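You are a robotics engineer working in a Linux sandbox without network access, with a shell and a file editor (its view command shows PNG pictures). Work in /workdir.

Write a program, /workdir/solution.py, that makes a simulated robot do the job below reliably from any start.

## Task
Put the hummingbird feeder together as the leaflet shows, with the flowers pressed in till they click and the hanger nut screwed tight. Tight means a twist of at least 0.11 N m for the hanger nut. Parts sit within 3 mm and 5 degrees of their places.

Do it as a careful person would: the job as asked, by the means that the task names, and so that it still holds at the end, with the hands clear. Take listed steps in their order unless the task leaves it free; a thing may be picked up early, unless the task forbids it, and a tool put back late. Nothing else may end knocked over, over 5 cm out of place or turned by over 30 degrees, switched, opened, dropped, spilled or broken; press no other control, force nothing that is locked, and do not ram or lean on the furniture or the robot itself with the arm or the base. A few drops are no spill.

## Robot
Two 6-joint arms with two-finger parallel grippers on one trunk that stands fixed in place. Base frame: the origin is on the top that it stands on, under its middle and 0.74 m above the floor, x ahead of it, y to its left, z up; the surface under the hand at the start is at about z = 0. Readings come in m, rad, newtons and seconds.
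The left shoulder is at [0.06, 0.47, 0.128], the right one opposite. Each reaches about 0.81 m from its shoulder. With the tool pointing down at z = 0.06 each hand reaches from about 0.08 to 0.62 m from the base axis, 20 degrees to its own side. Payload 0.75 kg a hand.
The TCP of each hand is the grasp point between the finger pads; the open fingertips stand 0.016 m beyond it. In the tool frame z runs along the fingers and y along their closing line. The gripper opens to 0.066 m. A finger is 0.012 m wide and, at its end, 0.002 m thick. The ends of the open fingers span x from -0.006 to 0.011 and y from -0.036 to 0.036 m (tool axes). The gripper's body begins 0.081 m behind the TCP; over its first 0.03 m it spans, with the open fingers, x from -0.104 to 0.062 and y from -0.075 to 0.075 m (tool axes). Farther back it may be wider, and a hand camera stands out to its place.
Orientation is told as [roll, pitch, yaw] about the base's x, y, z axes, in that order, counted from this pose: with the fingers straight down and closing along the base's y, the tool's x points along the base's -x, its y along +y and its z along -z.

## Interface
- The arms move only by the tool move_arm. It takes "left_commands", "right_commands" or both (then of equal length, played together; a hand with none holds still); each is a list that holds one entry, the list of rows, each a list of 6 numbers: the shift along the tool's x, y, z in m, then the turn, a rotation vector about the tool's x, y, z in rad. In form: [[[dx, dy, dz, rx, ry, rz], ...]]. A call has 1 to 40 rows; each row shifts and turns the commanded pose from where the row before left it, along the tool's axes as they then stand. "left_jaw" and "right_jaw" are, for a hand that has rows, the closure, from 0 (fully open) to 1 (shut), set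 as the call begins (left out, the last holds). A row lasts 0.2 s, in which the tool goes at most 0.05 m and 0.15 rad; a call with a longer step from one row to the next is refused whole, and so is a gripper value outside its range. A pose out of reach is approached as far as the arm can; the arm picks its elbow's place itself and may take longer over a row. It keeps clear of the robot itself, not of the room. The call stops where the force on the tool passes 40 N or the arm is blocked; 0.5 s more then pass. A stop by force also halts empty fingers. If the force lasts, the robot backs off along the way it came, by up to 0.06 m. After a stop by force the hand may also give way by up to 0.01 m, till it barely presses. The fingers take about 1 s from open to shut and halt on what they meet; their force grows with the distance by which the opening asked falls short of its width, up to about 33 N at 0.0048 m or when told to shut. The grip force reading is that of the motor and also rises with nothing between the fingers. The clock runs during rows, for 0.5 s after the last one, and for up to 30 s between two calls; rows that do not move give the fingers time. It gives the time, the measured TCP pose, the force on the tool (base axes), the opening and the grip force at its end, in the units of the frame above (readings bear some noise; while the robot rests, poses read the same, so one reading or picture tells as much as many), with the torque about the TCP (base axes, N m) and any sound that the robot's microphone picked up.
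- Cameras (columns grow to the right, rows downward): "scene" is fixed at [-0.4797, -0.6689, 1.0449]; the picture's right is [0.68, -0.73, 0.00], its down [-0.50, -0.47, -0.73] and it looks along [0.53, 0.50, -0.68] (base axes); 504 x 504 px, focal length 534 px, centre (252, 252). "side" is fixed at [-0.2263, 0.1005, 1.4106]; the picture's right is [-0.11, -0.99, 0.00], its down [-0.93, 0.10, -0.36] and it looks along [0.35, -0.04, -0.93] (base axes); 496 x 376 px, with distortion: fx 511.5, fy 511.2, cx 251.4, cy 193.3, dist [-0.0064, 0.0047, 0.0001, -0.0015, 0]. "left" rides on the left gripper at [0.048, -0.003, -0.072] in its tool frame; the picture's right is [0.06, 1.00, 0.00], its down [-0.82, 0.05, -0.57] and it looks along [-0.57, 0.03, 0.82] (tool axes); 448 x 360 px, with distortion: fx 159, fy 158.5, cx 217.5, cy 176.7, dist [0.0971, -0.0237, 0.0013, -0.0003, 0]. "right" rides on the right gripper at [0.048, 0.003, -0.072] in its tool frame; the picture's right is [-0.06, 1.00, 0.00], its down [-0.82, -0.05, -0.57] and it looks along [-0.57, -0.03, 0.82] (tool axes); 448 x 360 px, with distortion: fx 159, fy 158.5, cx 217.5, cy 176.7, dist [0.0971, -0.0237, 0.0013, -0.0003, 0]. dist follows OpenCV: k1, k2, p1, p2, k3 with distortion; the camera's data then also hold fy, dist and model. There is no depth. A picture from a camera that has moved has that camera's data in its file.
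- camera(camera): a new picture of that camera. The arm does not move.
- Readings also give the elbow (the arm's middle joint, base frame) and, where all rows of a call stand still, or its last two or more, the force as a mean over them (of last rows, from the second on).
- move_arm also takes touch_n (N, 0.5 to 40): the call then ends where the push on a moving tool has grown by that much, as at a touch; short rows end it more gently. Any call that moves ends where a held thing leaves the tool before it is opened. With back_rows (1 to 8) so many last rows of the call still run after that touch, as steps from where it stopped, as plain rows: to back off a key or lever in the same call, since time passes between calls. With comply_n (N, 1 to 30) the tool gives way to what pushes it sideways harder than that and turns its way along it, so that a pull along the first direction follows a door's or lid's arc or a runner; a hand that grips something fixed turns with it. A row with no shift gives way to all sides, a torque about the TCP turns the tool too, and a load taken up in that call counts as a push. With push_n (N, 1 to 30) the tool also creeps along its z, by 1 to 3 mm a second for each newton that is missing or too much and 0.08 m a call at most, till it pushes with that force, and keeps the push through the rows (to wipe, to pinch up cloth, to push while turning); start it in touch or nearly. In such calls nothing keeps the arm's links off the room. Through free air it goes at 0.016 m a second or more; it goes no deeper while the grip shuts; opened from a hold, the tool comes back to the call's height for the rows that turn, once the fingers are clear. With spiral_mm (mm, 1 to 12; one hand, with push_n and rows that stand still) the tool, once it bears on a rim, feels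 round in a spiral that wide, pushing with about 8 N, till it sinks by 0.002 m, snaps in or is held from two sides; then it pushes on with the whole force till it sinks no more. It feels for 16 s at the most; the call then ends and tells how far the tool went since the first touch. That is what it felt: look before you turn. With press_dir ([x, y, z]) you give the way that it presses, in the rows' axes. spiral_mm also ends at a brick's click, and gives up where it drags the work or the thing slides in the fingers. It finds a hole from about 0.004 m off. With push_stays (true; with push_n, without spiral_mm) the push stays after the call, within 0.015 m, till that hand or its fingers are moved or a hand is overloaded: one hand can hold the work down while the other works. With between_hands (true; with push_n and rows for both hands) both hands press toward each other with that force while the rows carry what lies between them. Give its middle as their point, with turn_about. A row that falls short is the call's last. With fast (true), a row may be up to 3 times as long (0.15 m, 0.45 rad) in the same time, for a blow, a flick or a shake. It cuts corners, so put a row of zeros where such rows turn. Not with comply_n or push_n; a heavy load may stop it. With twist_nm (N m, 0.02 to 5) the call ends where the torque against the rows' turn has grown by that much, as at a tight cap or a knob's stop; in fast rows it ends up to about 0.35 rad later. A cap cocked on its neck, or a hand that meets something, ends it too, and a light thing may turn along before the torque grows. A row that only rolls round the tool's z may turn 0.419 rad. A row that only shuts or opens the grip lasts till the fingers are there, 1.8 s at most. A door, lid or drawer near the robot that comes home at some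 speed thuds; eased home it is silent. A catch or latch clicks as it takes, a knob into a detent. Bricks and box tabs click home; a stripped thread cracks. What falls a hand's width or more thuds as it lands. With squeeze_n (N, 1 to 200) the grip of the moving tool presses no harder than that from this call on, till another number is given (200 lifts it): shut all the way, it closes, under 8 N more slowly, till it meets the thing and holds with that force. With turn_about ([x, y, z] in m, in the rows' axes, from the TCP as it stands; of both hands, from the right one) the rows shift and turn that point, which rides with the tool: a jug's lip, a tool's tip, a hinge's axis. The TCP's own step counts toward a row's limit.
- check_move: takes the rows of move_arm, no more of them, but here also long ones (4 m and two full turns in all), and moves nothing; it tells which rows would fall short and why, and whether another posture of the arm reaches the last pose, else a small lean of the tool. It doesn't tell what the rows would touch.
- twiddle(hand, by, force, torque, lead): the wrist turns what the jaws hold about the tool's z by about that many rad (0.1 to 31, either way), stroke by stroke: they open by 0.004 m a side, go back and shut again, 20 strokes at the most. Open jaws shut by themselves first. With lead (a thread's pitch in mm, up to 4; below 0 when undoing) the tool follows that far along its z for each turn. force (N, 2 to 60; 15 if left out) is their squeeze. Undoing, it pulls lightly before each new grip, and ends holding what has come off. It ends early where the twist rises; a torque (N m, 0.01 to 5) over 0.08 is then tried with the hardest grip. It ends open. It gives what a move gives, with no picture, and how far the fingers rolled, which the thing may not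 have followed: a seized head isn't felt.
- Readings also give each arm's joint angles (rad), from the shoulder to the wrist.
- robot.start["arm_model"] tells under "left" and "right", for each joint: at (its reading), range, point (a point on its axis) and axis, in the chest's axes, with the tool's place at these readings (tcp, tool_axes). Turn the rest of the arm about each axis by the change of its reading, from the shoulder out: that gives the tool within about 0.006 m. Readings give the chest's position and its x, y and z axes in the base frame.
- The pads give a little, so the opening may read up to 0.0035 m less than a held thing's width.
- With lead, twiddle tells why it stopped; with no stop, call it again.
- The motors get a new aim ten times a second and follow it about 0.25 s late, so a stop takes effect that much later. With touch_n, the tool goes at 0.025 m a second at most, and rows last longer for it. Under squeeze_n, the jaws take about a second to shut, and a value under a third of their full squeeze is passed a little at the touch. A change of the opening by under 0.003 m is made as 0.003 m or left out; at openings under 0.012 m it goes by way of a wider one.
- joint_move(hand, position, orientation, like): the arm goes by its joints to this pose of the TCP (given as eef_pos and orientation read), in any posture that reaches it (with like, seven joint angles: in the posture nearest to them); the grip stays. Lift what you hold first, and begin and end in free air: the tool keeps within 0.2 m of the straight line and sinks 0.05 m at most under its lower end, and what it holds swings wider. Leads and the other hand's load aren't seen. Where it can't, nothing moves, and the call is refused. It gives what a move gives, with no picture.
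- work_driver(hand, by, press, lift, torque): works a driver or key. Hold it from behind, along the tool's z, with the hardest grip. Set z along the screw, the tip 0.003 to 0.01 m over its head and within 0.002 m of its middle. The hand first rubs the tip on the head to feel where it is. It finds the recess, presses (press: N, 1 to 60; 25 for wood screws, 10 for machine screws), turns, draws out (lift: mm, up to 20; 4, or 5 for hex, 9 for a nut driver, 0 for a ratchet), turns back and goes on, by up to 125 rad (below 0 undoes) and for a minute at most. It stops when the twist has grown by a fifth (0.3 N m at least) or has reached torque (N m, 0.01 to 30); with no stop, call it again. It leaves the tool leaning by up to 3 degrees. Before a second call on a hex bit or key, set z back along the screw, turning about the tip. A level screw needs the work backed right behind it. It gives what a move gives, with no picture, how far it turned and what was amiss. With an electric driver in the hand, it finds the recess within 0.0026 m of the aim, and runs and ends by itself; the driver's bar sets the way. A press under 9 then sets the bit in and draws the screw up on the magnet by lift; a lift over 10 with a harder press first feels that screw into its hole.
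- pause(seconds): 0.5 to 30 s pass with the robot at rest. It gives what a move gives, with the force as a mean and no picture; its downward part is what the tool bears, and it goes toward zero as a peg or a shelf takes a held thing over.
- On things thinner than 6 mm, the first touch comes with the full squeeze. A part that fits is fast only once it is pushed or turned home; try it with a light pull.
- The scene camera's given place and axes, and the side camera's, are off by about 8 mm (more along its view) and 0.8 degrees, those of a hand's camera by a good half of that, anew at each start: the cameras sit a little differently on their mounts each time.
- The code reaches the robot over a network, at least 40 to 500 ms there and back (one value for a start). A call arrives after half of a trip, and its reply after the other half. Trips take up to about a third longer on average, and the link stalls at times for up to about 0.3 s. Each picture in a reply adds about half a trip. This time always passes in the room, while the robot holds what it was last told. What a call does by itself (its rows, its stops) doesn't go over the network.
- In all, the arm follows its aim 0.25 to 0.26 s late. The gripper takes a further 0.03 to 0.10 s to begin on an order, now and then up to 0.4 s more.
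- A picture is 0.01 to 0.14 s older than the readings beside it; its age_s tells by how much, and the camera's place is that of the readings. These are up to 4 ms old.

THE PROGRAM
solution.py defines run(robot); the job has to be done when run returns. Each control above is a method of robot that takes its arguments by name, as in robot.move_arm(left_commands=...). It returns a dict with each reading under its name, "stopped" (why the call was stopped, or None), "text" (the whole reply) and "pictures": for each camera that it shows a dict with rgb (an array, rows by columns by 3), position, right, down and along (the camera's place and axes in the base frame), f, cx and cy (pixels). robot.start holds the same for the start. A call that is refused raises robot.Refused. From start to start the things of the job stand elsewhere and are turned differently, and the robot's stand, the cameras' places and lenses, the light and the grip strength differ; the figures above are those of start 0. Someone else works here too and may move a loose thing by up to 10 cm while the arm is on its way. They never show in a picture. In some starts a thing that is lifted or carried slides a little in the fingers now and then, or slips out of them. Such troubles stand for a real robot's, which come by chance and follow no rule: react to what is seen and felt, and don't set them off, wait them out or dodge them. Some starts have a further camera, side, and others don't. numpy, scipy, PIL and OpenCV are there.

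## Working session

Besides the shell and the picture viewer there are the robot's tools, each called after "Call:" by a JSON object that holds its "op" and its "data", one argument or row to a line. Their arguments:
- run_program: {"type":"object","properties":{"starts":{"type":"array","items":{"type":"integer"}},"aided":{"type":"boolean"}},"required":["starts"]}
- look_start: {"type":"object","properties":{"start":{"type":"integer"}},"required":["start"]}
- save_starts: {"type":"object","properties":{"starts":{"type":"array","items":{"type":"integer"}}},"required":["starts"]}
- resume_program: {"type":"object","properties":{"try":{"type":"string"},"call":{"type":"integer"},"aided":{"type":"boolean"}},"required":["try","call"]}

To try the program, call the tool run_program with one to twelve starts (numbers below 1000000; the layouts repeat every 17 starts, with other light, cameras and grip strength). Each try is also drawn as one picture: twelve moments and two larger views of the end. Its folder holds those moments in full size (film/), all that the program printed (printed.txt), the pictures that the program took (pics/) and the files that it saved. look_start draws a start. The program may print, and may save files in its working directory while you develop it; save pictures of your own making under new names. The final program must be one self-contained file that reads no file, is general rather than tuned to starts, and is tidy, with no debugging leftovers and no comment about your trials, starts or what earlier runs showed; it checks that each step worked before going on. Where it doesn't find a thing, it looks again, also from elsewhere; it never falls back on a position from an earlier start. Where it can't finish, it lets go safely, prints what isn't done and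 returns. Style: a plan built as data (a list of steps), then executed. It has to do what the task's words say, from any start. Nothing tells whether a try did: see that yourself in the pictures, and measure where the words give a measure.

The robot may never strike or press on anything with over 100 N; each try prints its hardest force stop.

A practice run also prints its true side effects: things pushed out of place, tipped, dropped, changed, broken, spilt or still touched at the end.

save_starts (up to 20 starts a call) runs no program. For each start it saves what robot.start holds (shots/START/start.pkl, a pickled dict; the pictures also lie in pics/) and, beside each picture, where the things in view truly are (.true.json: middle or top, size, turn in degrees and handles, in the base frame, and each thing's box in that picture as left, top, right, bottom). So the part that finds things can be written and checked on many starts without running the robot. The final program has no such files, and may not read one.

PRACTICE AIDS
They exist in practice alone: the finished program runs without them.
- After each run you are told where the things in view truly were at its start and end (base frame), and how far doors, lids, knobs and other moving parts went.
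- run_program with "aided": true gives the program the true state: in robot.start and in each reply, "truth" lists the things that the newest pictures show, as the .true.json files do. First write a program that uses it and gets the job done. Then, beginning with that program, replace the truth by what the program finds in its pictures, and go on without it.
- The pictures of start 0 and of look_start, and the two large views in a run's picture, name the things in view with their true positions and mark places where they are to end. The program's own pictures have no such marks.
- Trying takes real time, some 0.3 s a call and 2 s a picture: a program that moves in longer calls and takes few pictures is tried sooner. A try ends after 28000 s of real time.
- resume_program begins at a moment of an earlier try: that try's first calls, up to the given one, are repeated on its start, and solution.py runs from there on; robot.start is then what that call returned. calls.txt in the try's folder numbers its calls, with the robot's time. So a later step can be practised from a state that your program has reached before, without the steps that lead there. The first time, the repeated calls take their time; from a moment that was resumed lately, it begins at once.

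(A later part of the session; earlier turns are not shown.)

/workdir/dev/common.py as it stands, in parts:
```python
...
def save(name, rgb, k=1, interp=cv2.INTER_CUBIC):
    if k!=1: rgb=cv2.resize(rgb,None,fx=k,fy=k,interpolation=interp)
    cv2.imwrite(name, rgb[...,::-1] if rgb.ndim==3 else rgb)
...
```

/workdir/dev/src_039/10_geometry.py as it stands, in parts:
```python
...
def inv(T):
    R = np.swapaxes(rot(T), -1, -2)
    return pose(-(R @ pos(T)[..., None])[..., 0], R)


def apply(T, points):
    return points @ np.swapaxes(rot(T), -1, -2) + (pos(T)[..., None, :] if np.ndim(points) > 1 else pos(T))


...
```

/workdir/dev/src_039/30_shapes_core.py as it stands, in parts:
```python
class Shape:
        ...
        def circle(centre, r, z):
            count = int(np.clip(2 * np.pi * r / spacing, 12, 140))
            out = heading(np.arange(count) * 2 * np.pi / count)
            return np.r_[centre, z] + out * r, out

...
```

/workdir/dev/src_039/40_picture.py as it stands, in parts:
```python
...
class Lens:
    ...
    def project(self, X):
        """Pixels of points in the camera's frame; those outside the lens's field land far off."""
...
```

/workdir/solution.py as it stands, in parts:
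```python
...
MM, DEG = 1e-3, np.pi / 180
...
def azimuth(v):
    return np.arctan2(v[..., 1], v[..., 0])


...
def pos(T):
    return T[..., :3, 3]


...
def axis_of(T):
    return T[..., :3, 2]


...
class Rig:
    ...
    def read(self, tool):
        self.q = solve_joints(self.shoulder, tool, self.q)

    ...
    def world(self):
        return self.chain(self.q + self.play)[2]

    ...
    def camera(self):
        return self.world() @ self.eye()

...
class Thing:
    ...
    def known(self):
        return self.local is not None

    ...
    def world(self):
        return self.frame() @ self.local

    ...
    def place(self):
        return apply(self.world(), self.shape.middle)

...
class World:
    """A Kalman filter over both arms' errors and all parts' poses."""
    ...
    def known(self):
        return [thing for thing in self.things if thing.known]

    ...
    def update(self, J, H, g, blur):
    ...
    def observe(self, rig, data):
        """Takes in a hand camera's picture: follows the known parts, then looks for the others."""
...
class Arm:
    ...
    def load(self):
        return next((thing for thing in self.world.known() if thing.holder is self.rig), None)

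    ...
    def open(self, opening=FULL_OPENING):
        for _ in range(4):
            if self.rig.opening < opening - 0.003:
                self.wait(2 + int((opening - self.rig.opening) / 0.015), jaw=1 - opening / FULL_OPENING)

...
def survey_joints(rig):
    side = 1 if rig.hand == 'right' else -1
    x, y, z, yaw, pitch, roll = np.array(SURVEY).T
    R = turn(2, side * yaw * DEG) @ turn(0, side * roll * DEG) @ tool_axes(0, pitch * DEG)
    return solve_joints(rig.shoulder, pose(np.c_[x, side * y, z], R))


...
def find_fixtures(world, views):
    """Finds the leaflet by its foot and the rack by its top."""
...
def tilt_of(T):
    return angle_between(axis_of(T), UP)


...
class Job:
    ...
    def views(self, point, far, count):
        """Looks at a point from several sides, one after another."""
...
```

```bash
cd /workdir/dev; cat src/50_world.py | sed -n 1,404p
```

```text
# ---------------------------------------------------------------- what is where

PART_KINDS = ['basin', 'cover', 'shade', 'stopper', 'moat', 'tube', 'nut'] + ['flower'] * 5
PAD = np.array([0.004, 0, 0.011])
STATES = 2 * 24 + 6 * len(PART_KINDS)
JOINT_PLAY = 0.0008


class Rig:
    """An arm as it truly stands: offsets and play of its joints, and how its camera and its base are seated."""

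    def __init__(self, hand, start, first):
        self.hand, self.index = hand, np.arange(first, first + 24)
        self.shoulder = np.round(np.add(start['arm_model'][hand]['point'][1], start['chest position']), 3)
        self.offset, self.play, self.seat, self.base = np.zeros(6), np.zeros(6), pose(), pose(self.shoulder)
        self.lens = Lens(start['pictures'][hand])
        self.q, self.opening = read_joints(start, hand), start[hand + '_grip_width']
        self.mounts, self.shunned = [], []
        self.note_mount(read_tool(start, hand), told_pose(start['pictures'][hand]))

    def note_mount(self, tool, camera):
        self.mounts.append(inv(tool) @ camera)
        mounts = np.array(self.mounts)
        self.mount = pose(np.median(pos(mounts), 0), Rotation.from_matrix(rot(mounts)).mean().as_matrix())

    def shun(self):
        """Notes that a try in the present posture came to nothing."""
        self.shunned.append(self.q.copy())

    def distaste(self, q):
        return sum(np.exp(-(((q - bad) * JOINT_LEVERS) ** 2).sum(-1) / 0.15 ** 2) for bad in self.shunned)

    def effort(self, q):
        """What counts against a posture: that it is far off, and that it was tried in vain."""
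        return 0.5 * np.sqrt(np.linalg.norm((q - self.q) * JOINT_LEVERS, axis=-1)) + self.distaste(q)

    def read(self, tool):
        self.q = solve_joints(self.shoulder, tool, self.q)

    def chain(self, q):
        points, axes, T = linkage(np.zeros(3), q + self.offset)
        return apply(self.base, points), axes @ rot(self.base).T, self.base @ T

    def joints_for(self, T, like=None):
        """The joint readings at which the tool truly has these poses."""
        return solve_joints(np.zeros(3), inv(self.base) @ T, None if like is None else like + self.offset) - self.offset

    def world(self):
        return self.chain(self.q + self.play)[2]

    def eye(self):
        return self.seat @ self.mount

    def camera(self):
        return self.world() @ self.eye()

    def range_to(self, place):
        return np.linalg.norm(place - pos(self.camera()))

    def jacobian(self, camera=False):
        points, axes, T = self.chain(self.q + self.play)
        J, joints = np.zeros((6, STATES)), twists(axes, points)
        J[:, self.index] = np.c_[joints, joints, nudges(T, pos(T @ self.seat)) * camera, nudges(pose(), pos(self.base))]
        return J

    def correct(self, x):
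        self.offset, self.play = self.offset + x[:6], self.play + x[6:12]
        self.seat, self.base = nudged(self.seat, x[12:18]), nudged(self.base, x[18:])


class Thing:
    """A part. Its pose is relative to its holder: the table (None), a Rig, or the Thing that it is fitted to."""

    def __init__(self, kind, first):
        self.kind, self.shape, self.index = kind, SHAPES[kind], np.arange(first, first + 6)
        self.holder = self.local = self.match = None
        self.sightings = self.misses = self.tries = 0
        self.done, self.guesses, self.judged_from, self.upset = False, [], np.inf, kind in ('flower', 'nut')

    @property
    def known(self):
        return self.local is not None

    @property
    def sure(self):
        return self.known and not self.misses

    @property
    def big(self):
        return self.shape.radius > 0.05

    def frame(self):
        return pose() if self.holder is None else self.holder.world()

    def world(self):
        return self.frame() @ self.local

    def rides(self, other):
        return self.holder is other or isinstance(self.holder, Thing) and self.holder.rides(other)

    def with_riders(self, world):
        return [thing for thing in world.known() if thing is self or thing.rides(self)]

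    def covered(self, world):
        """The height up to which other parts are stacked on this one."""
        return max((pos(t.local)[2] + t.shape.height + 0.003 for t in world.known() if t.holder is self), default=0.0)

    def place(self):
        return apply(self.world(), self.shape.middle)

    def floor(self):
        return apply(self.world(), self.shape.hull)[:, 2].min()

    def jacobian(self):
        J = np.zeros((6, STATES)) if self.holder is None else self.holder.jacobian()
        J[:, self.index] = nudges(self.frame(), pos(self.world()))
        return J

    def correct(self, x):
        if self.known:
            self.local = nudged(self.local, x)

    def slack(self):
        """Covariance of a small move that may have happened unseen."""
        if self.holder is None:
            return table_spread(self.shape, rot(self.local), 0.03 if self.misses and self.kind == 'basin' else 0.003, 0.12)
        if isinstance(self.holder, Rig):
            return pivoted(spread([2 * MM, 1 * MM, 2 * MM], [0.03, 0.08, 0.03]), pos(self.local) - PAD)
        return spread([0.4 * MM, 0.4 * MM, 2 * MM], [0.01, 0.01, 0.1]) if not self.done else spread(0.2 * MM, [0.002, 0.002, 0.1])


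def table_spread(shape, R, shift, spin):
    """Covariance for a part that rests on the table."""
    level = R[2, 2] > 0.98
    lean = 0.001 if level and shape.radius > 0.02 else 0.015 if level else 0.04
    return spread([shift, shift, 0.15 * MM if level else 0.6 * MM], [lean, lean, spin])


class World:
    """A Kalman filter over both arms' errors and all parts' poses."""

    def __init__(self, start):
        self.rigs = {hand: Rig(hand, start, 24 * k) for k, hand in enumerate(HANDS)}
        self.things = [Thing(kind, 48 + 6 * k) for k, kind in enumerate(PART_KINDS)]
        self.fixtures, self.hints = {}, {kind: [] for kind in SHAPES}
        rig = np.r_[[0.025, 0.015, 0.015, 0.065, 0.04, 0.04], [JOINT_PLAY] * 6, [0.0045] * 3, [0.008] * 3,
                    [0.009, 0.004, 0.003], [0.006] * 3]
        self.P = np.diag(np.r_[rig, rig, np.zeros(STATES - 48)] ** 2)

    def all_of(self, kind):
        return [thing for thing in self.things if thing.kind == kind]

    def __getitem__(self, kind):
        return self.all_of(kind)[0]

    def known(self):
        return [thing for thing in self.things if thing.known]

    def reset(self, index, covariance):
        self.P[index], self.P[:, index] = 0, 0
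        self.P[np.ix_(index, index)] = covariance

    def loosen(self, thing, covariance):
        self.P[np.ix_(thing.index, thing.index)] += covariance

    def put(self, thing, holder, T, covariance):
        """Gives a part a new holder and a new pose in the base frame."""
        thing.holder, thing.misses, thing.guesses = holder, 0, []
        thing.local = inv(thing.frame()) @ T
        self.reset(thing.index, covariance)

    def lose(self, thing, guesses):
        """Takes a part for lost under where it was; guesses are holders and poses on them where it may have landed."""
        T = thing.shape.resting(thing.place(), turn(2, azimuth(thing.world()[:3, 0])))
        self.put(thing, None, T, table_spread(thing.shape, rot(T), 0.004, 0.1))
        thing.misses, thing.guesses, thing.upset = 1, guesses, True

    def release(self, thing):
        """Takes a part for lying loose where it is."""
        thing.local, thing.holder = thing.world(), None
        self.reset(thing.index, spread(2 * MM, 0.05))

    def relative(self, rig, thing):
        """A part's pose in a hand camera's frame, and how it changes with the filter's states."""
        camera, T = rig.camera(), thing.world()
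        J = thing.jacobian() - rig.jacobian(camera=True)
        return inv(camera) @ T, np.r_[rot(camera).T @ (J[:3] + np.cross(J[3:].T, pos(T)).T), rot(camera).T @ J[3:]]

    def surprise(self, J, match):
        """How unlikely a match is by the filter's lights, as a squared number of deviations."""
        S = J @ self.P @ J.T + match.blur()
        x = S @ np.linalg.solve(match.H @ S + np.eye(6), match.g)
        return x @ np.linalg.solve(S, x) + (x - match.x) @ match.H @ (x - match.x)

    def update(self, J, H, g, blur):
        PJ = self.P @ J.T
        mix = np.linalg.inv(H @ (J @ PJ + blur) + np.eye(6))
        x = PJ @ mix @ g
        self.P -= PJ @ mix @ H @ PJ.T
        self.P = (self.P + self.P.T) / 2
        for item in list(self.rigs.values()) + self.things:
            item.correct(x[item.index])

    def in_front(self, rig, but=None):
        """The other parts, as seen from a hand's camera."""
        back = inv(rig.camera())
        return [(thing.shape, back @ thing.world()) for thing in self.things if (thing.sure or thing.holder is rig) and thing is not but]

    def observe(self, rig, data):
        """Takes in a hand camera's picture: follows the known parts, then looks for the others."""
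        rig.read(told_pose(data) @ inv(rig.mount))
        rig.play = np.zeros(6)
        self.reset(rig.index[6:12], np.eye(6) * JOINT_PLAY ** 2)
        picture = Picture(data['rgb'], rig.lens, rig.camera())
        for thing in self.things:
            thing.match = None
            if thing.holder is rig:
                sliding = 2 * MM if thing.shape.radius > 0.024 else 0.7 * MM
                self.loosen(thing, spread(UP * sliding, 0, rot(rig.world()).T))
        for thing in sorted(self.known(), key=lambda t: (t.misses, -min(t.sightings, 3))):
            self.follow(rig, picture, thing)
            if thing.match and rig.range_to(thing.place()) < 0.75 * thing.judged_from:
                self.recheck(rig, picture, thing)
        self.discover(rig, picture)
        return picture

    def follow(self, rig, picture, thing):
        guess, J = self.relative(rig, thing)
        centre = apply(guess, thing.shape.middle)
        far = np.linalg.norm(centre)
        if centre[2] < 0.35 * far - thing.shape.size or far > 0.33 + 7 * thing.shape.radius:
            return
        basin, others = self['basin'], self.in_front(rig, thing)
        loose = [thing, basin] if thing.big and thing.holder is basin and basin.match is None else [thing]
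        prior = J @ self.P @ J.T + sum(J[:, part.index] @ part.slack() @ J[:, part.index].T for part in loose)
        shape = SHINY_NUT if thing.kind == 'nut' and thing.holder is not None else thing.shape
        match = Match(picture, shape, guess, prior, others).fit()
        may_spin = thing.shape.five and not isinstance(thing.holder, Thing) and abs(axis_of(thing.world())[2]) > 0.9
        if may_spin and match.support > 0.4 and match.spin_support < 0.5:
            spin = match.spin()
            better = Match(picture, thing.shape, guess @ pose(R=turn(2, spin)), prior, others).fit()
            if better.spin_support > max(match.spin_support + 0.2, 0.5) and better.spun.sum() > 13:
                match, thing.local = better, thing.local @ pose(R=turn(2, spin))
                self.loosen(thing, spread(0, [0, 0, 0.2], rot(thing.local)))
        if match.support < 0.55:
            thing.misses += match.support < 0.4 and match.view > 0.6 and match.count > 14
            return
        if match.view < 0.25 and match.count < 40:
            return
        if self.surprise(J, match) > 20:
            unmoved = Match(picture, shape, match.guess, J @ self.P @ J.T + match.blur(), others).fit()
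            if match.support > unmoved.support + 0.12:
                for part in loose:
                    self.loosen(part, 4 * part.slack())
            else:
                match = unmoved
        self.accept(thing, match, J)
        loose[-1].misses = 0

    def accept(self, thing, match, J):
        doubt = max(1, self.surprise(J, match) / 8)
        self.update(J, match.H / doubt, match.g / doubt, match.blur() * doubt)
        thing.match, thing.misses = match, 0
        thing.sightings += 1

    def identify(self, rig, picture, thing, place, floor, others):
        """Tries the ways in which a part can lie on a level floor about a place; gives the best match.
        Its less usual ways need more proof from afar, and unless it is easily upset or has fallen."""
        camera, shape, proof = rig.camera(), thing.shape, max(rig.range_to(place) / 0.15, 1) * (1 if thing.upset else 4)
        axes, matches = np.kron(np.eye(2), rot(camera).T), []

        def attempt(rest, yaw, about, shift, spin):
            R = turn(2, yaw) @ shape.rests[rest]
            prior = axes @ table_spread(shape, R, shift, spin) @ axes.T + spread(1.5 * MM, 0.015)
            match = Match(picture, shape, inv(camera) @ shape.resting(about, R, floor), prior + self.doubt(rig, place), others).fit()
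            match.merit = match.judged() * (1, 0.94, 0.92, 0.78)[rest] ** proof
            matches.append(match)
            return match

        lying = [rest for rest, R in enumerate(shape.rests) if abs(R[2, 2]) < 0.98]
        for rest, R in enumerate(shape.rests):
            if rest in lying:
                tried = [attempt(rest, yaw, place, 0.3 * shape.radius, 0.3) for yaw in np.arange(8) * np.pi / 4]
                for match in sorted(tried, key=lambda match: -match.merit)[:2]:
                    T = camera @ match.pose
                    attempt(lying[0], azimuth(axis_of(T)), apply(T, shape.middle), 0.15 * shape.radius, 0.2)
                continue
            first = attempt(rest, 0, place, 0.3 * shape.radius, 0.05)
            if shape.five and first.support > 0.25:
                T = camera @ first.pose
                yaw = azimuth((rot(T) @ turn(2, first.spin()))[:, 0]) - azimuth(R[:, 0])
                attempt(rest, yaw, apply(T, shape.middle), 0.1 * shape.radius, 0.1).merit *= 1.1
            if max(match.merit for match in matches) > 0.8:
                break
        return max(matches, key=lambda match: match.merit)

    def doubt(self, rig, place):
        """Covariance that the arm's errors give to the table under a place, in the camera's frame."""
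        camera, J = rig.camera(), rig.jacobian(camera=True)
        J = np.r_[J[:3] + np.cross(J[3:].T, place).T, J[3:]] * np.array([0, 0, 1, 1, 1, 0])[:, None]
        J = np.kron(np.eye(2), rot(camera).T) @ J
        return J @ self.P @ J.T

    def adopt(self, rig, thing, match):
        """Takes a match for a part that lies loose, whatever was known of it before."""
        if thing.kind == 'basin' and thing.known:
            match.renumber(inv(rig.camera()) @ thing.world())
        T = rig.camera() @ match.guess
        self.put(thing, None, T, table_spread(thing.shape, rot(T), 0.1, 0.5))
        thing.sightings, thing.judged_from = 0, rig.range_to(thing.place())
        self.accept(thing, match, self.relative(rig, thing)[1])

    def recheck(self, rig, picture, thing):
        """Judges anew how a loose part lies."""
        if thing.holder is not None or thing.kind == 'basin':
            return
        match = self.identify(rig, picture, thing, thing.place(), thing.floor(), self.in_front(rig, thing))
        if match.merit < 0.5:
            return
        thing.judged_from = rig.range_to(thing.place())
        if thing.match is None or (angle_between(axis_of(match.pose), axis_of(thing.match.pose)) > 0.2
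                                   and match.merit > thing.match.judged() + 0.08 * (thing.kind == 'nut')):
            self.adopt(rig, thing, match)

    def try_guesses(self, rig, picture, thing):
        """Looks for a lost part at the places on the feeder where it may have landed."""
        camera, others, found = rig.camera(), self.in_front(rig, thing), []
        for holder, local in thing.guesses:
            prior = spread([2 * MM, 2 * MM, 3 * MM], [0.08, 0.08, 0.3], rot(camera).T)
            match = Match(picture, thing.shape, inv(camera) @ holder.world() @ local, prior, others).fit()
            if thing.shape.five and match.support > 0.3:
                match = Match(picture, thing.shape, match.pose @ pose(R=turn(2, match.spin())), prior, others).fit()
            found.append((match.judged(), holder, match))
        merit, holder, match = max(found, key=lambda item: item[0])
        if merit > 0.55:
            self.put(thing, holder, camera @ match.guess, spread([2 * MM, 2 * MM, 4 * MM], [0.1, 0.1, 0.3]))
            self.accept(thing, match, self.relative(rig, thing)[1])

    def discover(self, rig, picture):
        """Looks for parts that are unknown or were missed among the patches of colour that nothing explains."""
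        for thing in self.things:
            if not thing.sure and thing.guesses:
                self.try_guesses(rig, picture, thing)
        for kind in dict.fromkeys(thing.kind for thing in self.things if not thing.sure and thing.holder is None):
            shape = SHAPES[kind]
            for place, floor in self.patches(rig, picture, shape):
                wanted = [thing for thing in self.all_of(kind) if not thing.sure and thing.holder is None]
                if not wanted or any(np.linalg.norm(t.place() - place) < 0.7 * shape.radius for t in self.all_of(kind) if t.sure):
                    continue
                thing = min(wanted, key=lambda t: np.linalg.norm(t.place() - place) if t.known else 0.04)
                match = self.identify(rig, picture, thing, place, floor, self.in_front(rig))
                self.hints[kind] = [hint for hint in self.hints[kind] if np.linalg.norm(hint - place) > 0.03]
                if match.merit > 0.55:
                    self.adopt(rig, thing, match)
                elif match.merit > 0.2:
                    self.hints[kind].append(place)

    def floors(self, shape):
        """The levels on which a part may lie, from the top down, each with a test of whether a place is over it."""
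        cover = self['cover']
        if cover.known and shape.radius < 0.025 and cover.holder is self['basin']:
            centre = apply(cover.world(), UP * PLATE)
            yield centre[2], lambda place: np.linalg.norm((place - centre)[:2]) < cover.shape.radius
        yield 0.0, on_table

    def patches(self, rig, picture, shape):
        """Places and floors under unexplained patches of a shape's colour and of about its size."""
        camera, lens = rig.camera(), rig.lens
        mask = ((picture.maps[shape.colour] > 0.4) & (picture.blocked == 0)).astype(np.uint8)
        for other, at in self.in_front(rig):
            if other.colour == shape.colour or {other.colour, shape.colour} in ({WHITE, CLEAR}, {YELLOW, BRASS}):
                blank(mask, lens, apply(at, other.hull[other.hull[:, 2] < 0.1]))
            if other.height > 0.1:
                blank(mask, lens, apply(at, np.concatenate([5 * MM * COMPASS + UP * z for z in np.arange(0.02, 0.21, 0.02)])))
        for name, fixture in self.fixtures.items():
            if name == 'leaflet' or shape.colour in (WHITE, CLEAR):
                blank(mask, lens, apply(inv(camera), fixture.outline()))
        mask = cv2.morphologyEx(cv2.morphologyEx(mask, cv2.MORPH_CLOSE, disc(3)), cv2.MORPH_OPEN, disc(3))
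        _, labels, stats, centres = cv2.connectedComponentsWithStats(mask)
        places = []
        for label in 1 + np.argsort(-stats[1:, 4])[:25]:
            area, level = stats[label, 4], min(shape.middle[2], 0.02) if shape.five else shape.middle[2]
            for floor, over in self.floors(shape):
                place = at_height(camera, lens.rays(centres[label]), floor + level)
                if over(place):
                    break
            if area < 25 or not over(place) or rig.range_to(place) > 0.35 + 6 * shape.radius:
                continue
            hull = apply(inv(camera), shape.hull[shape.hull[:, 2] < 0.1] + place - UP * level)
            share = area / cv2.contourArea(cv2.convexHull(np.float32(lens.project(hull))))
            if 0.25 < share < 1.8 and picture.toned(shape.colour, labels == label):
                places.append((place, floor))
        return places[:7]


def blank(mask, lens, points):
    """Clears what the hull of some points in the camera's frame covers of a mask."""
    points = points[points[:, 2] > 0.2 * np.linalg.norm(points, axis=1)]
    if len(points) > 2:
        hull = cv2.convexHull(np.int32(np.round(lens.project(points))))
        cv2.fillConvexPoly(mask, hull, 0)
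        cv2.polylines(mask, [hull], True, 0, 3)
```

```bash
cd /workdir/dev; cat src/60_space.py src/75_survey.py; cat rec.py; ls
```

```text
# ---------------------------------------------------------------- free space

TIP_Z, FULL_OPENING = 0.016, 0.066
FINGER_ENDS = np.array([[-0.002, 0, TIP_Z], [0.010, 0, TIP_Z]])
HUB, FAR = np.array([-0.02, 0, -0.075]), 0.06
PARKED = np.array([-0.25, -0.75, 1.9, 0.0, 1.5, 0.0])


def block(xs, ys, zs, radius):
    return np.array([(*at, radius) for at in product(xs, ys, zs)]) * MM


BODY = np.concatenate([
    block([-17, 17], np.linspace(-60, 60, 7), [-98], 19), block([44], [-14, 14], [-88, -108], 19),
    block([-45, -68, -88], [-8, 8], [-110, -125], 19), block([0], [0], [-130, -160, -195], 40)])


def finger_balls(opening):
    """Balls (x, y, z, radius) in the tool's frame that fill the wedge-shaped fingers."""
    balls = []
    for z in (14.5, 10, 5, -1, -8, -16, -25, -36, -48, -61, -73):
        back = 16 - z
        r = 1 + 0.17 * back
        balls += [(x, side * (opening / 2 / MM + r), z, r) for side in (-1, 1)
                  for x in np.linspace(-4 - 0.2 * back + r, 10.5 + 0.26 * back - r, 3)]
    return np.array(balls) * MM


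def link_balls(points):
    """Balls along the upper arm and the forearm, in the base frame."""
    share = np.linspace(0, 1, 9)[:, None]
    shoulder, elbow, wrist = (points[..., k:k + 1, :] for k in (1, 2, 3))
    return np.concatenate([shoulder + share * (elbow - shoulder), elbow + share * (wrist - elbow)], -2), np.repeat([0.06, 0.04], 9)


def filling(shape):
    """Small balls that fill a part."""
    step = 0.011
    X = np.array(list(product(*[np.arange(-7, 8) * step] * 2, np.arange(0.004, shape.height, step))))
    X = np.r_[X[shape.distance(X) < 0.004], shape.hull[::2]]
    return np.c_[X, np.maximum(-shape.distance(X), 0) - np.maximum(shape.distance(X), 0)]


class Fixture:
    """A box or a wedge that stands on the table and is to be left alone; its front leans back by the given angle."""

    def __init__(self, T, depth, width, height, lean=0.0):
        self.T, self.half, self.lean = T, np.array([depth, width, height]) / 2, lean

    def distance(self, P):
        X = apply(inv(self.T), P)
        out = np.abs(X - self.half * UP) - self.half
        front = X[..., 2] * np.sin(self.lean) - (X[..., 0] + self.half[0]) * np.cos(self.lean)
        return np.maximum(np.linalg.norm(np.maximum(out, 0), axis=-1) + np.minimum(out.max(-1), 0), front)

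    def outline(self):
        X = np.array(list(product(*[np.linspace(-1, 1, 5)] * 2, [0, 1, 2]))) * self.half
        return apply(self.T, np.c_[np.maximum(X[:, 0], X[:, 2] * np.tan(self.lean) - self.half[0]), X[:, 1:]])


class Space:
    """What one arm has to keep clear of."""

    def __init__(self, world, rig, without=(), parked=False):
        self.rig, self.fixtures = rig, list(world.fixtures.values())
        self.bases = [r.shoulder for r in world.rigs.values()]
        self.things = [(t.shape, t.world()) for t in world.known() if not t.rides(rig) and t not in without]
        other = next(r for r in world.rigs.values() if r is not rig)
        points, _, T = other.chain(PARKED * mirror(other.hand) if parked else other.q)
        hand = np.r_[BODY, finger_balls(other.opening)]
        links, radii = link_balls(points)
        self.other = np.c_[np.r_[links, apply(T, hand[:, :3])], np.r_[radii, hand[:, 3]] + 0.012]

    def gap(self, P, table=True):
        """Distance of points from the nearest obstacle, up to FAR; the table and the cover's plate may be left out."""
        flat = P.reshape(-1, 3)
        gap = np.minimum(flat[:, 2] if table else 1.0, np.minimum(0.76 - flat[:, 0], FAR + 0.06))
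        for centre, radius, top in [(np.zeros(3), 0.06, 0.2)] + [(base, 0.105, 0.03) for base in self.bases]:
            gap = np.minimum(gap, np.maximum(np.hypot(*(flat - centre).T[:2]) - radius, flat[:, 2] - top))
        for fixture in self.fixtures:
            gap = np.minimum(gap, fixture.distance(flat))
        for shape, T in self.things:
            near = np.nonzero(((flat - apply(T, shape.middle)) ** 2).sum(1) < (shape.size + GRID_REACH) ** 2)[0]
            X = apply(inv(T), flat[near])
            over_plate = (X[:, 2] > PLATE - 0.002) & (shape is SHAPES['cover'] and T[2, 2] > 0 and not table)
            gap[near] = np.minimum(gap[near], np.where(over_plate, COLLAR.distance(X), shape.distance(X)))
        low, high = self.other[:, :3].min(0) - 0.13, self.other[:, :3].max(0) + 0.13
        near = np.nonzero(((flat > low) & (flat < high)).all(1))[0]
        if len(near):
            gap[near] = np.minimum(gap[near], (cdist(flat[near], self.other[:, :3]) - self.other[:, 3]).min(1))
        return gap.reshape(P.shape[:-1])

    def room(self, T, balls, table=True):
        """The least gap around some balls that ride on these poses."""
        return np.minimum((self.gap(apply(T, balls[:, :3]), table) - balls[:, 3]).min(-1), FAR)

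    def arm_room(self, q):
        """The least gap around the arm and the gripper's body, also to the arm's upper part and to the robot's posts."""
        points, _, T = self.rig.chain(q)
        links, radii = link_balls(points)
        own = np.linalg.norm(apply(T, np.r_[BODY[::3, :3], [[0, 0, 0]]])[..., None, :] - links[..., None, :7, :], axis=-1) - 0.075
        hub = apply(linkage(self.rig.shoulder, q)[2], HUB)
        posts = [np.linalg.norm(hub - np.r_[foot, 0] - UP * np.minimum(hub[..., 2:], top), axis=-1) - apart
                 for foot, top, apart in ((self.rig.shoulder[:2], 0.06, 0.188), ([-0.02, 0], 0.3, 0.122))]
        return np.minimum.reduce([self.room(T, BODY), (self.gap(links[..., 6:, :]) - radii[6:]).min(-1), own.min((-1, -2)), *posts])

    def clearance(self, q, balls):
        """The least gap at these joint angles; balls are the fingers and the load."""
        return np.minimum(self.arm_room(q), self.room(self.rig.chain(q)[2], balls))


def in_range(q, margin=0.0):
    return ((q > JOINT_LOW + margin) & (q < JOINT_HIGH - margin)).all(-1)


def between(a, b, step):
    return np.linspace(a, b, int(np.abs((b - a) * JOINT_LEVERS).sum() / step) + 2)


def find_route(space, start, goal, balls):
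    """Joint angles to pass through from start to goal: a shortest path whose legs are checked only when tried."""
    ends = np.array([start, goal])
    margin = min(0.022, space.clearance(ends, balls).min() - 0.002)
    rng = np.random.default_rng(0)
    for scatter, count in ((0, 0), (0.25, 60), (0.7, 250)):
        tools = space.rig.chain(between(start, goal, 0.25))[2]
        raised = [space.rig.joints_for(shifted(tools, UP * lift - np.r_[(pos(tools[0]) - space.rig.shoulder)[:2], 0] * back))
                  for lift in (0.04, 0.09, 0.16, 0.24) for back in (0, 0.25)]
        nodes = np.concatenate(raised)
        nodes[:, [3, 5]] = np.tile(between(start, goal, 0.25)[:, [3, 5]], (len(raised), 1))
        nodes = np.r_[nodes, nodes[rng.integers(len(nodes), size=count)] + rng.normal(0, scatter, (count, 6))]
        nodes = nodes[in_range(nodes)]
        nodes = np.r_[ends, nodes[space.clearance(nodes, balls) > 0.028]] if len(nodes) else ends
        cost, checked = cdist(nodes * JOINT_LEVERS, nodes * JOINT_LEVERS) + 0.03, set()
        for _ in range(250):
            length, before = dijkstra(cost, indices=1, return_predecessors=True)
            if np.isinf(length[0]):
                break
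            path = [0]
            while path[-1] != 1:
                path.append(before[path[-1]])
            for a, b in zip(path, path[1:]):
                if (a, b) not in checked:
                    leg = between(nodes[a], nodes[b], 0.02)
                    from_ends = cdist(leg * JOINT_LEVERS, ends * JOINT_LEVERS).min(1)
                    if (space.clearance(leg, balls) < np.minimum(margin + 0.12 * from_ends, 0.024)).any():
                        cost[a, b] = cost[b, a] = np.inf
                        break
                    checked.add((a, b))
            else:
                return nodes[path]
    return None


# ---------------------------------------------------------------- looking round

# Poses of the right hand (x, y, z in m; yaw, pitch, roll in degrees), mirrored for the left.
SURVEY = [(0.30, -0.10, 0.27, 25, 0, 0), (0.24, -0.13, 0.26, 150, 10, 15), (0.17, -0.27, 0.24, 185, 5, -10),
          (0.27, -0.43, 0.24, 95, 20, 25), (0.40, -0.40, 0.25, 15, 0, -20), (0.42, -0.27, 0.27, -60, 25, 20),
          (0.30, -0.22, 0.25, -95, 30, 0), (0.33, -0.24, 0.25, 40, -10, 20)]
CELL = 0.003
RACK, LEAFLET, LEAFLET_LEAN = (0.056, 0.226, 0.022), (0.193, 0.42, 0.265), 23 * DEG


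def survey_joints(rig):
    side = 1 if rig.hand == 'right' else -1
    x, y, z, yaw, pitch, roll = np.array(SURVEY).T
    R = turn(2, side * yaw * DEG) @ turn(0, side * roll * DEG) @ tool_axes(0, pitch * DEG)
    return solve_joints(rig.shoulder, pose(np.c_[x, side * y, z], R))


def level_grid(low, high, step, z=0.0):
    return np.stack(np.meshgrid(*(np.arange(a, b, step) for a, b in zip(low, high)), [z], indexing='ij'), -1)[:, :, 0]


def top_view(world, views, z):
    """The points of a level plane, and how pale they look on the whole where no part stands."""
    P = level_grid(TABLE_LOW, TABLE_HIGH, CELL, z)
    total, weights = np.zeros((2,) + P.shape[:2])
    for camera, picture in views:
        C = apply(inv(camera), P)
        uv = picture.lens.project(C)
        weight = picture.free(uv) / (C * C).sum(-1)
        total, weights = total + weight * sample(np.float32(ramp(picture.pale, 0, 0.2)), uv), weights + weight
    for place, radius in [(t.place(), t.shape.radius + 0.006) for t in world.known()] + [(np.zeros(3), 0.07)]:
        total[np.linalg.norm((P - place)[..., :2], axis=-1) < radius] = 0
    return P, np.float32(total / (weights + 1e-9))


def best_patch(P, pale, size, yaws, open_behind=False):
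    """The pose at which a pale rectangle stands out best from what is round it, and how well it does."""
    offsets, found = level_grid([-0.252] * 2, [0.2535] * 2, CELL), []
    for yaw in yaws:
        X = offsets @ turn(2, yaw)
        beyond = np.abs(X[..., :2]) - np.array(size[:2]) / 2
        out = beyond.max(-1)
        inside, ring = out < 0, (out > 0.004) & (out < 0.022) & ~(open_behind & (X[..., 0] > 0))
        sides, ends = ring & (beyond[..., 1] < 0), ring & (beyond[..., 0] < 0)
        kernel = inside / inside.sum() - 0.75 * sides / sides.sum() - 0.25 * ends / ends.sum()
        score = cv2.filter2D(pale, -1, np.float32(kernel), borderType=cv2.BORDER_CONSTANT)
        found.append((score.max(), pose(P.reshape(-1, 3)[score.argmax()] * [1, 1, 0], turn(2, yaw))))
    return max(found, key=lambda item: item[0])


def find_fixtures(world, views):
    """Finds the leaflet by its foot and the rack by its top."""
    score, T = best_patch(*top_view(world, views, 0.0), (0.03, LEAFLET[1]), np.arange(-40, 41, 1.5) * DEG, open_behind=True)
    if score > 0.15:
        world.fixtures['leaflet'] = Fixture(T @ pose([LEAFLET[0] / 2 - 0.015, 0, 0]), *LEAFLET, LEAFLET_LEAN)
    P, pale = top_view(world, views, RACK[2])
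    pale[(np.abs(P[..., 1]) > 0.54) | (P[..., 0] > 0.62) | (P[..., 0] < 0.03)] = 0
    for fixture in world.fixtures.values():
        pale[fixture.distance(P) < 0.03] = 0
    score, T = best_patch(P, pale, RACK, np.arange(-90, 90, 2) * DEG)
    if score > 0.15:
        world.fixtures['rack'] = Fixture(T, *RACK)
import pickle, time, traceback, base64, zlib, io
np.set_printoptions(precision=4, suppress=True, linewidth=220)
class Recorder:
    def __init__(s, robot):
        s.robot, s.start, s.Refused, s.n = robot, robot.start, robot.Refused, 0
        s.file = None if type(robot).__name__ == 'Replay' else open('log.pkl', 'wb'); s.log(('start', {}, robot.start)); s.truth = robot.start.get('truth'); s.last = robot.start
    def log(s, item):
        if s.file: pickle.dump(item, s.file); s.file.flush()
    def __getattr__(s, name):
        def call(**kw):
            try: r = getattr(s.robot, name)(**kw)
            except s.Refused as e:
                print('REFUSED', name, e); s.log((name, kw, str(e))); raise
            s.n += 1; s.log((name, kw, r))
            s.truth = r.get('truth')
            if name != 'camera': s.last = r
            odd = [l for l in r['text'].splitlines() if not l.startswith(('stops so', 'time', 'left_', 'right_', 'chest', 'left joints allow', 'right joints allow'))]
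            if name != 'camera' and (odd or r['stopped']): note('  t=%s %s %s %s' % (r.get('time'), name, r['stopped'], odd))
            return r
        return call
class Pk(pickle.Pickler):
    def persistent_id(s, o):
        if isinstance(o, Shape): return next(k for k, v in SHAPES.items() if v is o)
        if isinstance(o, (Match, Picture)): return 'none'
        if isinstance(o, Recorder): return 'robot'
        if isinstance(o, np.ndarray) and o.size > 20000: return 'none'
        if isinstance(o, type) and o.__name__ in ('World','Rig','Thing','Lens','Fixture','Arm','Job','Grasp'): return 'class:' + o.__name__
def freeze(state):
    f = io.BytesIO(); Pk(f).dump(state); return zlib.compress(f.getvalue())
def thaw(blob, robot):
    u = pickle.Unpickler(io.BytesIO(zlib.decompress(blob)))
    u.persistent_load = lambda k: None if k == 'none' else robot if k == 'robot' else globals()[k[6:]] if k.startswith('class:') else SHAPES[k]
    state = u.load()
    for rig in state.world.rigs.values(): rig.lens.grid = rig.lens.rays(np.dstack(np.meshgrid(*(np.arange(0, n, 4) for n in rig.lens.size))))
    return state
def checkpoint(robot, state, name):
    print('CHECKPOINT', name, 'call', robot.n, 't', robot.last.get('time'))
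    if robot.file: open('cp_%s.bin' % name, 'wb').write(freeze(state))
aims.py
at.py
ba.py
batch.py
bfit.pkl
bfit.py
bfit2.pkl
bfit2.py
build.py
cam0.pkl
common.py
cp.bin
cp.py
cp2.bin
d.py
e.py
e1.py
exp
explib.py
final_040.py
g1.png
g2.png
g3.png
grab.py
grav.py
kfit.py
kin.py
lib.py
meas0.py
mksnaps.py
moves.py
o1.txt
o2.txt
rec.py
replay.py
rp.py
sfm.py
sn.py
snaps
src
src_027
src_030
src_032
src_036
src_039
st.py
sub.py
t1.py
t10.py
t11.py
t12.py
t13.py
t14.py
t15.py
t16.py
t17.py
t2.py
t20.py
t21.py
t22.py
t23.py
t24.py
t25.py
t26.py
t27.py
t28.py
t29.py
t3.py
t30.py
t31.py
t32.py
t33.py
t34.py
t35.py
t36.py
t37.py
t38.py
t39.py
t4.py
t40.py
t41.py
t42.py
t43.py
t44.py
t45.py
t46.py
t47.py
t48.py
t49.py
t5.py
t50.py
t51.py
t52.py
t53.py
t54.py
t55.py
t56.py
t57.py
t6.py
t7.py
t8.py
t9.py
viz.py
vv.py
```

```bash
cd /workdir/dev; cat rp.py replay.py | head -90; ls ../runs/040_start89/pics | tr '\n' ' '; cat ../runs/040_start89/pics/625_right.json | head -50; ls ../runs/040_start89; ls ../shots | tr '\n' ' '
```

```text
"""rp.py RUN: helper: replays a run's own program offline with hooks; use replay(run, n, patch=fn(G))."""
import sys, os, io, contextlib
from replay import *
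def replay(run, n=None, patch=None, quiet=True, src=None):
    src=src or open('/workdir/runs/%s/solution.py'%run).read()
    G={'__name__':'sol'}; exec(compile(src,'sol','exec'),G)
    if quiet: G['print']=lambda *a,**k: None
    if patch: patch(G)
    R=Replay(run)
    if n: R.L=R.L[:n+1]
    try: G['run'](R)
    except BaseException as e:
        tb=e.__traceback__; J=None
        while tb:
            for v in tb.tb_frame.f_locals.values():
                if type(v).__name__=='Job': J=v
            tb=tb.tb_next
        print('stopped:',repr(e),R.i)
        if not isinstance(e,SystemExit):
            import traceback; traceback.print_exc()
        return G,J,R
    return G,None,R
import pickle
def read_log(run):
    out=[]
    with open('/workdir/runs/%s/log.pkl'%run,'rb') as f:
        while True:
            try: out.append(pickle.load(f))
            except EOFError: return out
class Replay:
    replay=True
    class Refused(Exception): pass
    def __init__(s,run): s.L=read_log(run); s.start=s.L[0][2]; s.i=0
    def __getattr__(s,name):
        def call(**kw):
            s.i+=1
            if s.i>=len(s.L): raise SystemExit('log ends')
            n,k,r=s.L[s.i]
            if n!=name: raise SystemExit('diverged at %d: %s vs %s'%(s.i,name,n))
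            if isinstance(r,str): raise s.Refused(r)
            return r
        return call
000_left.json 000_left.png 000_right.json 000_right.png 000_scene.json 000_scene.png 000_side.json 000_side.png 012_left.json 012_left.png 016_left.json 016_left.png 020_left.json 020_left.png 024_left.json 024_left.png 027_left.json 027_left.png 031_left.json 031_left.png 035_left.json 035_left.png 039_left.json 039_left.png 044_right.json 044_right.png 048_right.json 048_right.png 052_right.json 052_right.png 056_right.json 056_right.png 060_right.json 060_right.png 064_right.json 064_right.png 067_right.json 067_right.png 071_right.json 071_right.png 076_left.json 076_left.png 086_left.json 086_left.png 093_left.json 093_left.png 097_left.json 097_left.png 104_left.json 104_left.png 109_left.json 109_left.png 113_left.json 113_left.png 146_left.json 146_left.png 151_left.json 151_left.png 161_left.json 161_left.png 167_left.json 167_left.png 170_left.json 170_left.png 188_left.json 188_left.png 193_right.json 193_right.png 200_right.json 200_right.png 203_right.json 203_right.png 208_right.json 208_right.png 231_right.json 231_right.png 236_right.json 236_right.png 245_right.json 245_right.png 250_right.json 250_right.png 253_right.json 253_right.png 272_right.json 272_right.png 276_left.json 276_left.png 285_left.json 285_left.png 291_left.json 291_left.png 296_right.json 296_right.png 304_right.json 304_right.png 309_right.json 309_right.png 313_right.json 313_right.png 332_right.json 332_right.png 337_left.json 337_left.png 345_left.json 345_left.png 354_left.json 354_left.png 359_right.json 359_right.png 365_right.json 365_right.png 369_right.json 369_right.png 374_right.json 374_right.png 377_right.json 377_right.png 406_right.json 406_right.png 429_right.json 429_right.png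 445_right.json 445_right.png 450_left.json 450_left.png 457_left.json 457_left.png 462_left.json 462_left.png 466_left.json 466_left.png 489_left.json 489_left.png 493_left.json 493_left.png 499_left.json 499_left.png 503_left.json 503_left.png 507_left.json 507_left.png 537_left.json 537_left.png 541_right.json 541_right.png 549_right.json 549_right.png 554_right.json 554_right.png 558_right.json 558_right.png 581_right.json 581_right.png 586_right.json 586_right.png 592_right.json 592_right.png 596_right.json 596_right.png 600_right.json 600_right.png 625_right.json 625_right.png {"position": [0.2374, 0.0956, 0.289], "right": [0.5205, -0.8536, 0.0211], "down": [-0.8409, -0.5168, -0.161], "along": [0.1484, 0.066, -0.9867], "f": 159.0, "cx": 217.5, "cy": 176.7, "fy": 158.5, "dist": [0.0971, -0.0237, 0.0013, -0.0003, 0], "model": "radial", "age_s": 0.02}calls.txt
film
film.png
pics
printed.txt
solution.py
0 1 10 11 12 13 14 15 16 17 18 19 2 20 21 22 23 24 25 26 27 28 29 3 30 31 32 33 34 35 36 4 5 6 7 8 9 
```

Call:
{"op": "save_starts", "data": {
  "starts": [89]
}}

```text
shots/89: start.pkl, pics/000_scene.true.json, pics/000_right.true.json, pics/000_left.true.json, pics/000_side.true.json
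```

```bash
cd /workdir/dev; cat > t60.py <<'E'
"""t60.py RUN START: rebuilds the world from an unaided run's pictures (survey, then later ones)."""
import sys,glob,json,pickle,os
import numpy as np
from PIL import Image
run,start=sys.argv[1],sys.argv[2]
G={}; exec(compile(open('/workdir/solution.py').read(),'sol','exec'),G); globals().update(G)
np.set_printoptions(precision=4,suppress=True,linewidth=200)
S=pickle.load(open('/workdir/shots/%s/start.pkl'%start,'rb'))
def pic(f):
    d=json.load(open(f[:-3]+'json')); d['rgb']=np.array(Image.open(f).convert('RGB')); return d
files=[f for f in sorted(glob.glob('/workdir/runs/%s/pics/*.png'%run)) if 'left' in f or 'right' in f]
w=World(S); hand=lambda f:'left' if 'left' in os.path.basename(f) else 'right'
for f in files[:2]: w.observe(w.rigs[hand(f)],pic(f))
shots=[];views=[]
for h,part in (('left',files[2:10]),('right',files[10:18])):
    for f,q in zip(part,survey_joints(w.rigs[h])):
        w.rigs[h].q=q; shots.append((w.rigs[h],pic(f),q)); w.observe(*shots[-1][:2])
for rig,d,q in shots:
    rig.q=q; p=w.observe(rig,d); views.append((rig.camera(),p))
find_fixtures(w,views)
def show():
    for t in w.known(): print(t.kind,t.place(),'tilt %.0f az %.0f'%(tilt_of(t.world())/DEG,azimuth(axis_of(t.world()))/DEG),t.sure,t.judged_from)
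show()
for k,f in w.fixtures.items(): print(k,pos(f.T),azimuth(f.T[:3,0])/DEG)
E
python3 t60.py 040_start89 89
```

```text
(no output)
```

```bash
cd /workdir/dev; sed -i 's/^run,start=/RUN,start=/; s/%run))/%RUN))/' t60.py; python3 t60.py 040_start89 89
```

```text
basin [0.2941 0.1262 0.045 ] tilt 0 az -159 True 0.29011807719121085
cover [0.2046 0.2881 0.0134] tilt 0 az -10 True 0.367195734115486
shade [ 0.5596 -0.2383  0.0199] tilt 0 az -89 True 0.4841873943575948
stopper [0.3444 0.2966 0.0085] tilt 0 az -90 True 0.3741754727964173
moat [ 0.4386 -0.4514  0.011 ] tilt 0 az -29 True 0.3302984956746881
tube [0.2251 0.456  0.0426] tilt 0 az -76 True 0.2905143279809387
nut [0.6129 0.1602 0.014 ] tilt 90 az 112 True 0.4338734758627617
flower [ 0.2586 -0.1382  0.0123] tilt 0 az -158 True 0.3534558634040893
flower [ 0.3998 -0.1374  0.0124] tilt 1 az -138 True 0.366875737392788
flower [ 0.1367 -0.0521  0.0123] tilt 0 az -122 True 0.3957959592944739
flower [ 0.112  -0.2853  0.0123] tilt 0 az -18 True 0.39411814902975756
flower [ 0.1982 -0.4525  0.0123] tilt 0 az 68 True 0.35163538140191075
leaflet [0.5415 0.1508 0.    ] 2.0
rack [ 0.289 -0.221  0.   ] -8.0
```

```bash
cd /workdir/dev; cat > t61.py <<'E'
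exec(open('t60.py').read().split("w=World(S)")[0])
w=World(S); hand=lambda f:'left' if 'left' in os.path.basename(f) else 'right'
qs=[None,None]+list(survey_joints(w.rigs['left']))+list(survey_joints(w.rigs['right']))
for f,q in zip(files,qs):
    rig=w.rigs[hand(f)]
    if q is not None: rig.q=q
    was=w['nut'].known; d=pic(f); w.observe(rig,d); n=w['nut']
    if n.known: print(os.path.basename(f),n.place(),n.misses,None if n.match is None else (round(n.match.support,2),n.match.count))
    if n.known and not was:
        uv=rig.lens.project(apply(inv(rig.camera()),n.place()[None]))[0]
        im=cv2.resize(d['rgb'],None,fx=2.5,fy=2.5,interpolation=cv2.INTER_CUBIC); cv2.circle(im,tuple(int(v*2.5) for v in uv),30,(255,0,255),1)
        Image.fromarray(im).save('/tmp/a.png')
E
python3 t61.py 040_start89 89
```

```text
000_left.png [0.6156 0.1522 0.014 ] 0 (np.float64(0.94), np.int64(17))
000_right.png [0.6147 0.1574 0.0141] 0 None
012_left.png [0.6121 0.1557 0.014 ] 0 None
016_left.png [0.6128 0.1572 0.014 ] 0 None
020_left.png [0.6112 0.1572 0.014 ] 0 None
024_left.png [0.6122 0.1576 0.014 ] 0 None
027_left.png [0.613  0.1572 0.014 ] 0 None
031_left.png [0.6128 0.1571 0.014 ] 0 None
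035_left.png [0.6126 0.1573 0.014 ] 0 None
039_left.png [0.6126 0.1575 0.014 ] 0 None
044_right.png [0.6137 0.1583 0.014 ] 0 None
048_right.png [0.6142 0.1587 0.014 ] 0 None
052_right.png [0.6142 0.1593 0.014 ] 0 None
056_right.png [0.6134 0.1595 0.014 ] 0 None
060_right.png [0.613  0.1605 0.014 ] 0 None
064_right.png [0.6129 0.1599 0.014 ] 0 None
067_right.png [0.6128 0.1594 0.014 ] 0 None
071_right.png [0.613  0.1597 0.014 ] 0 None
```

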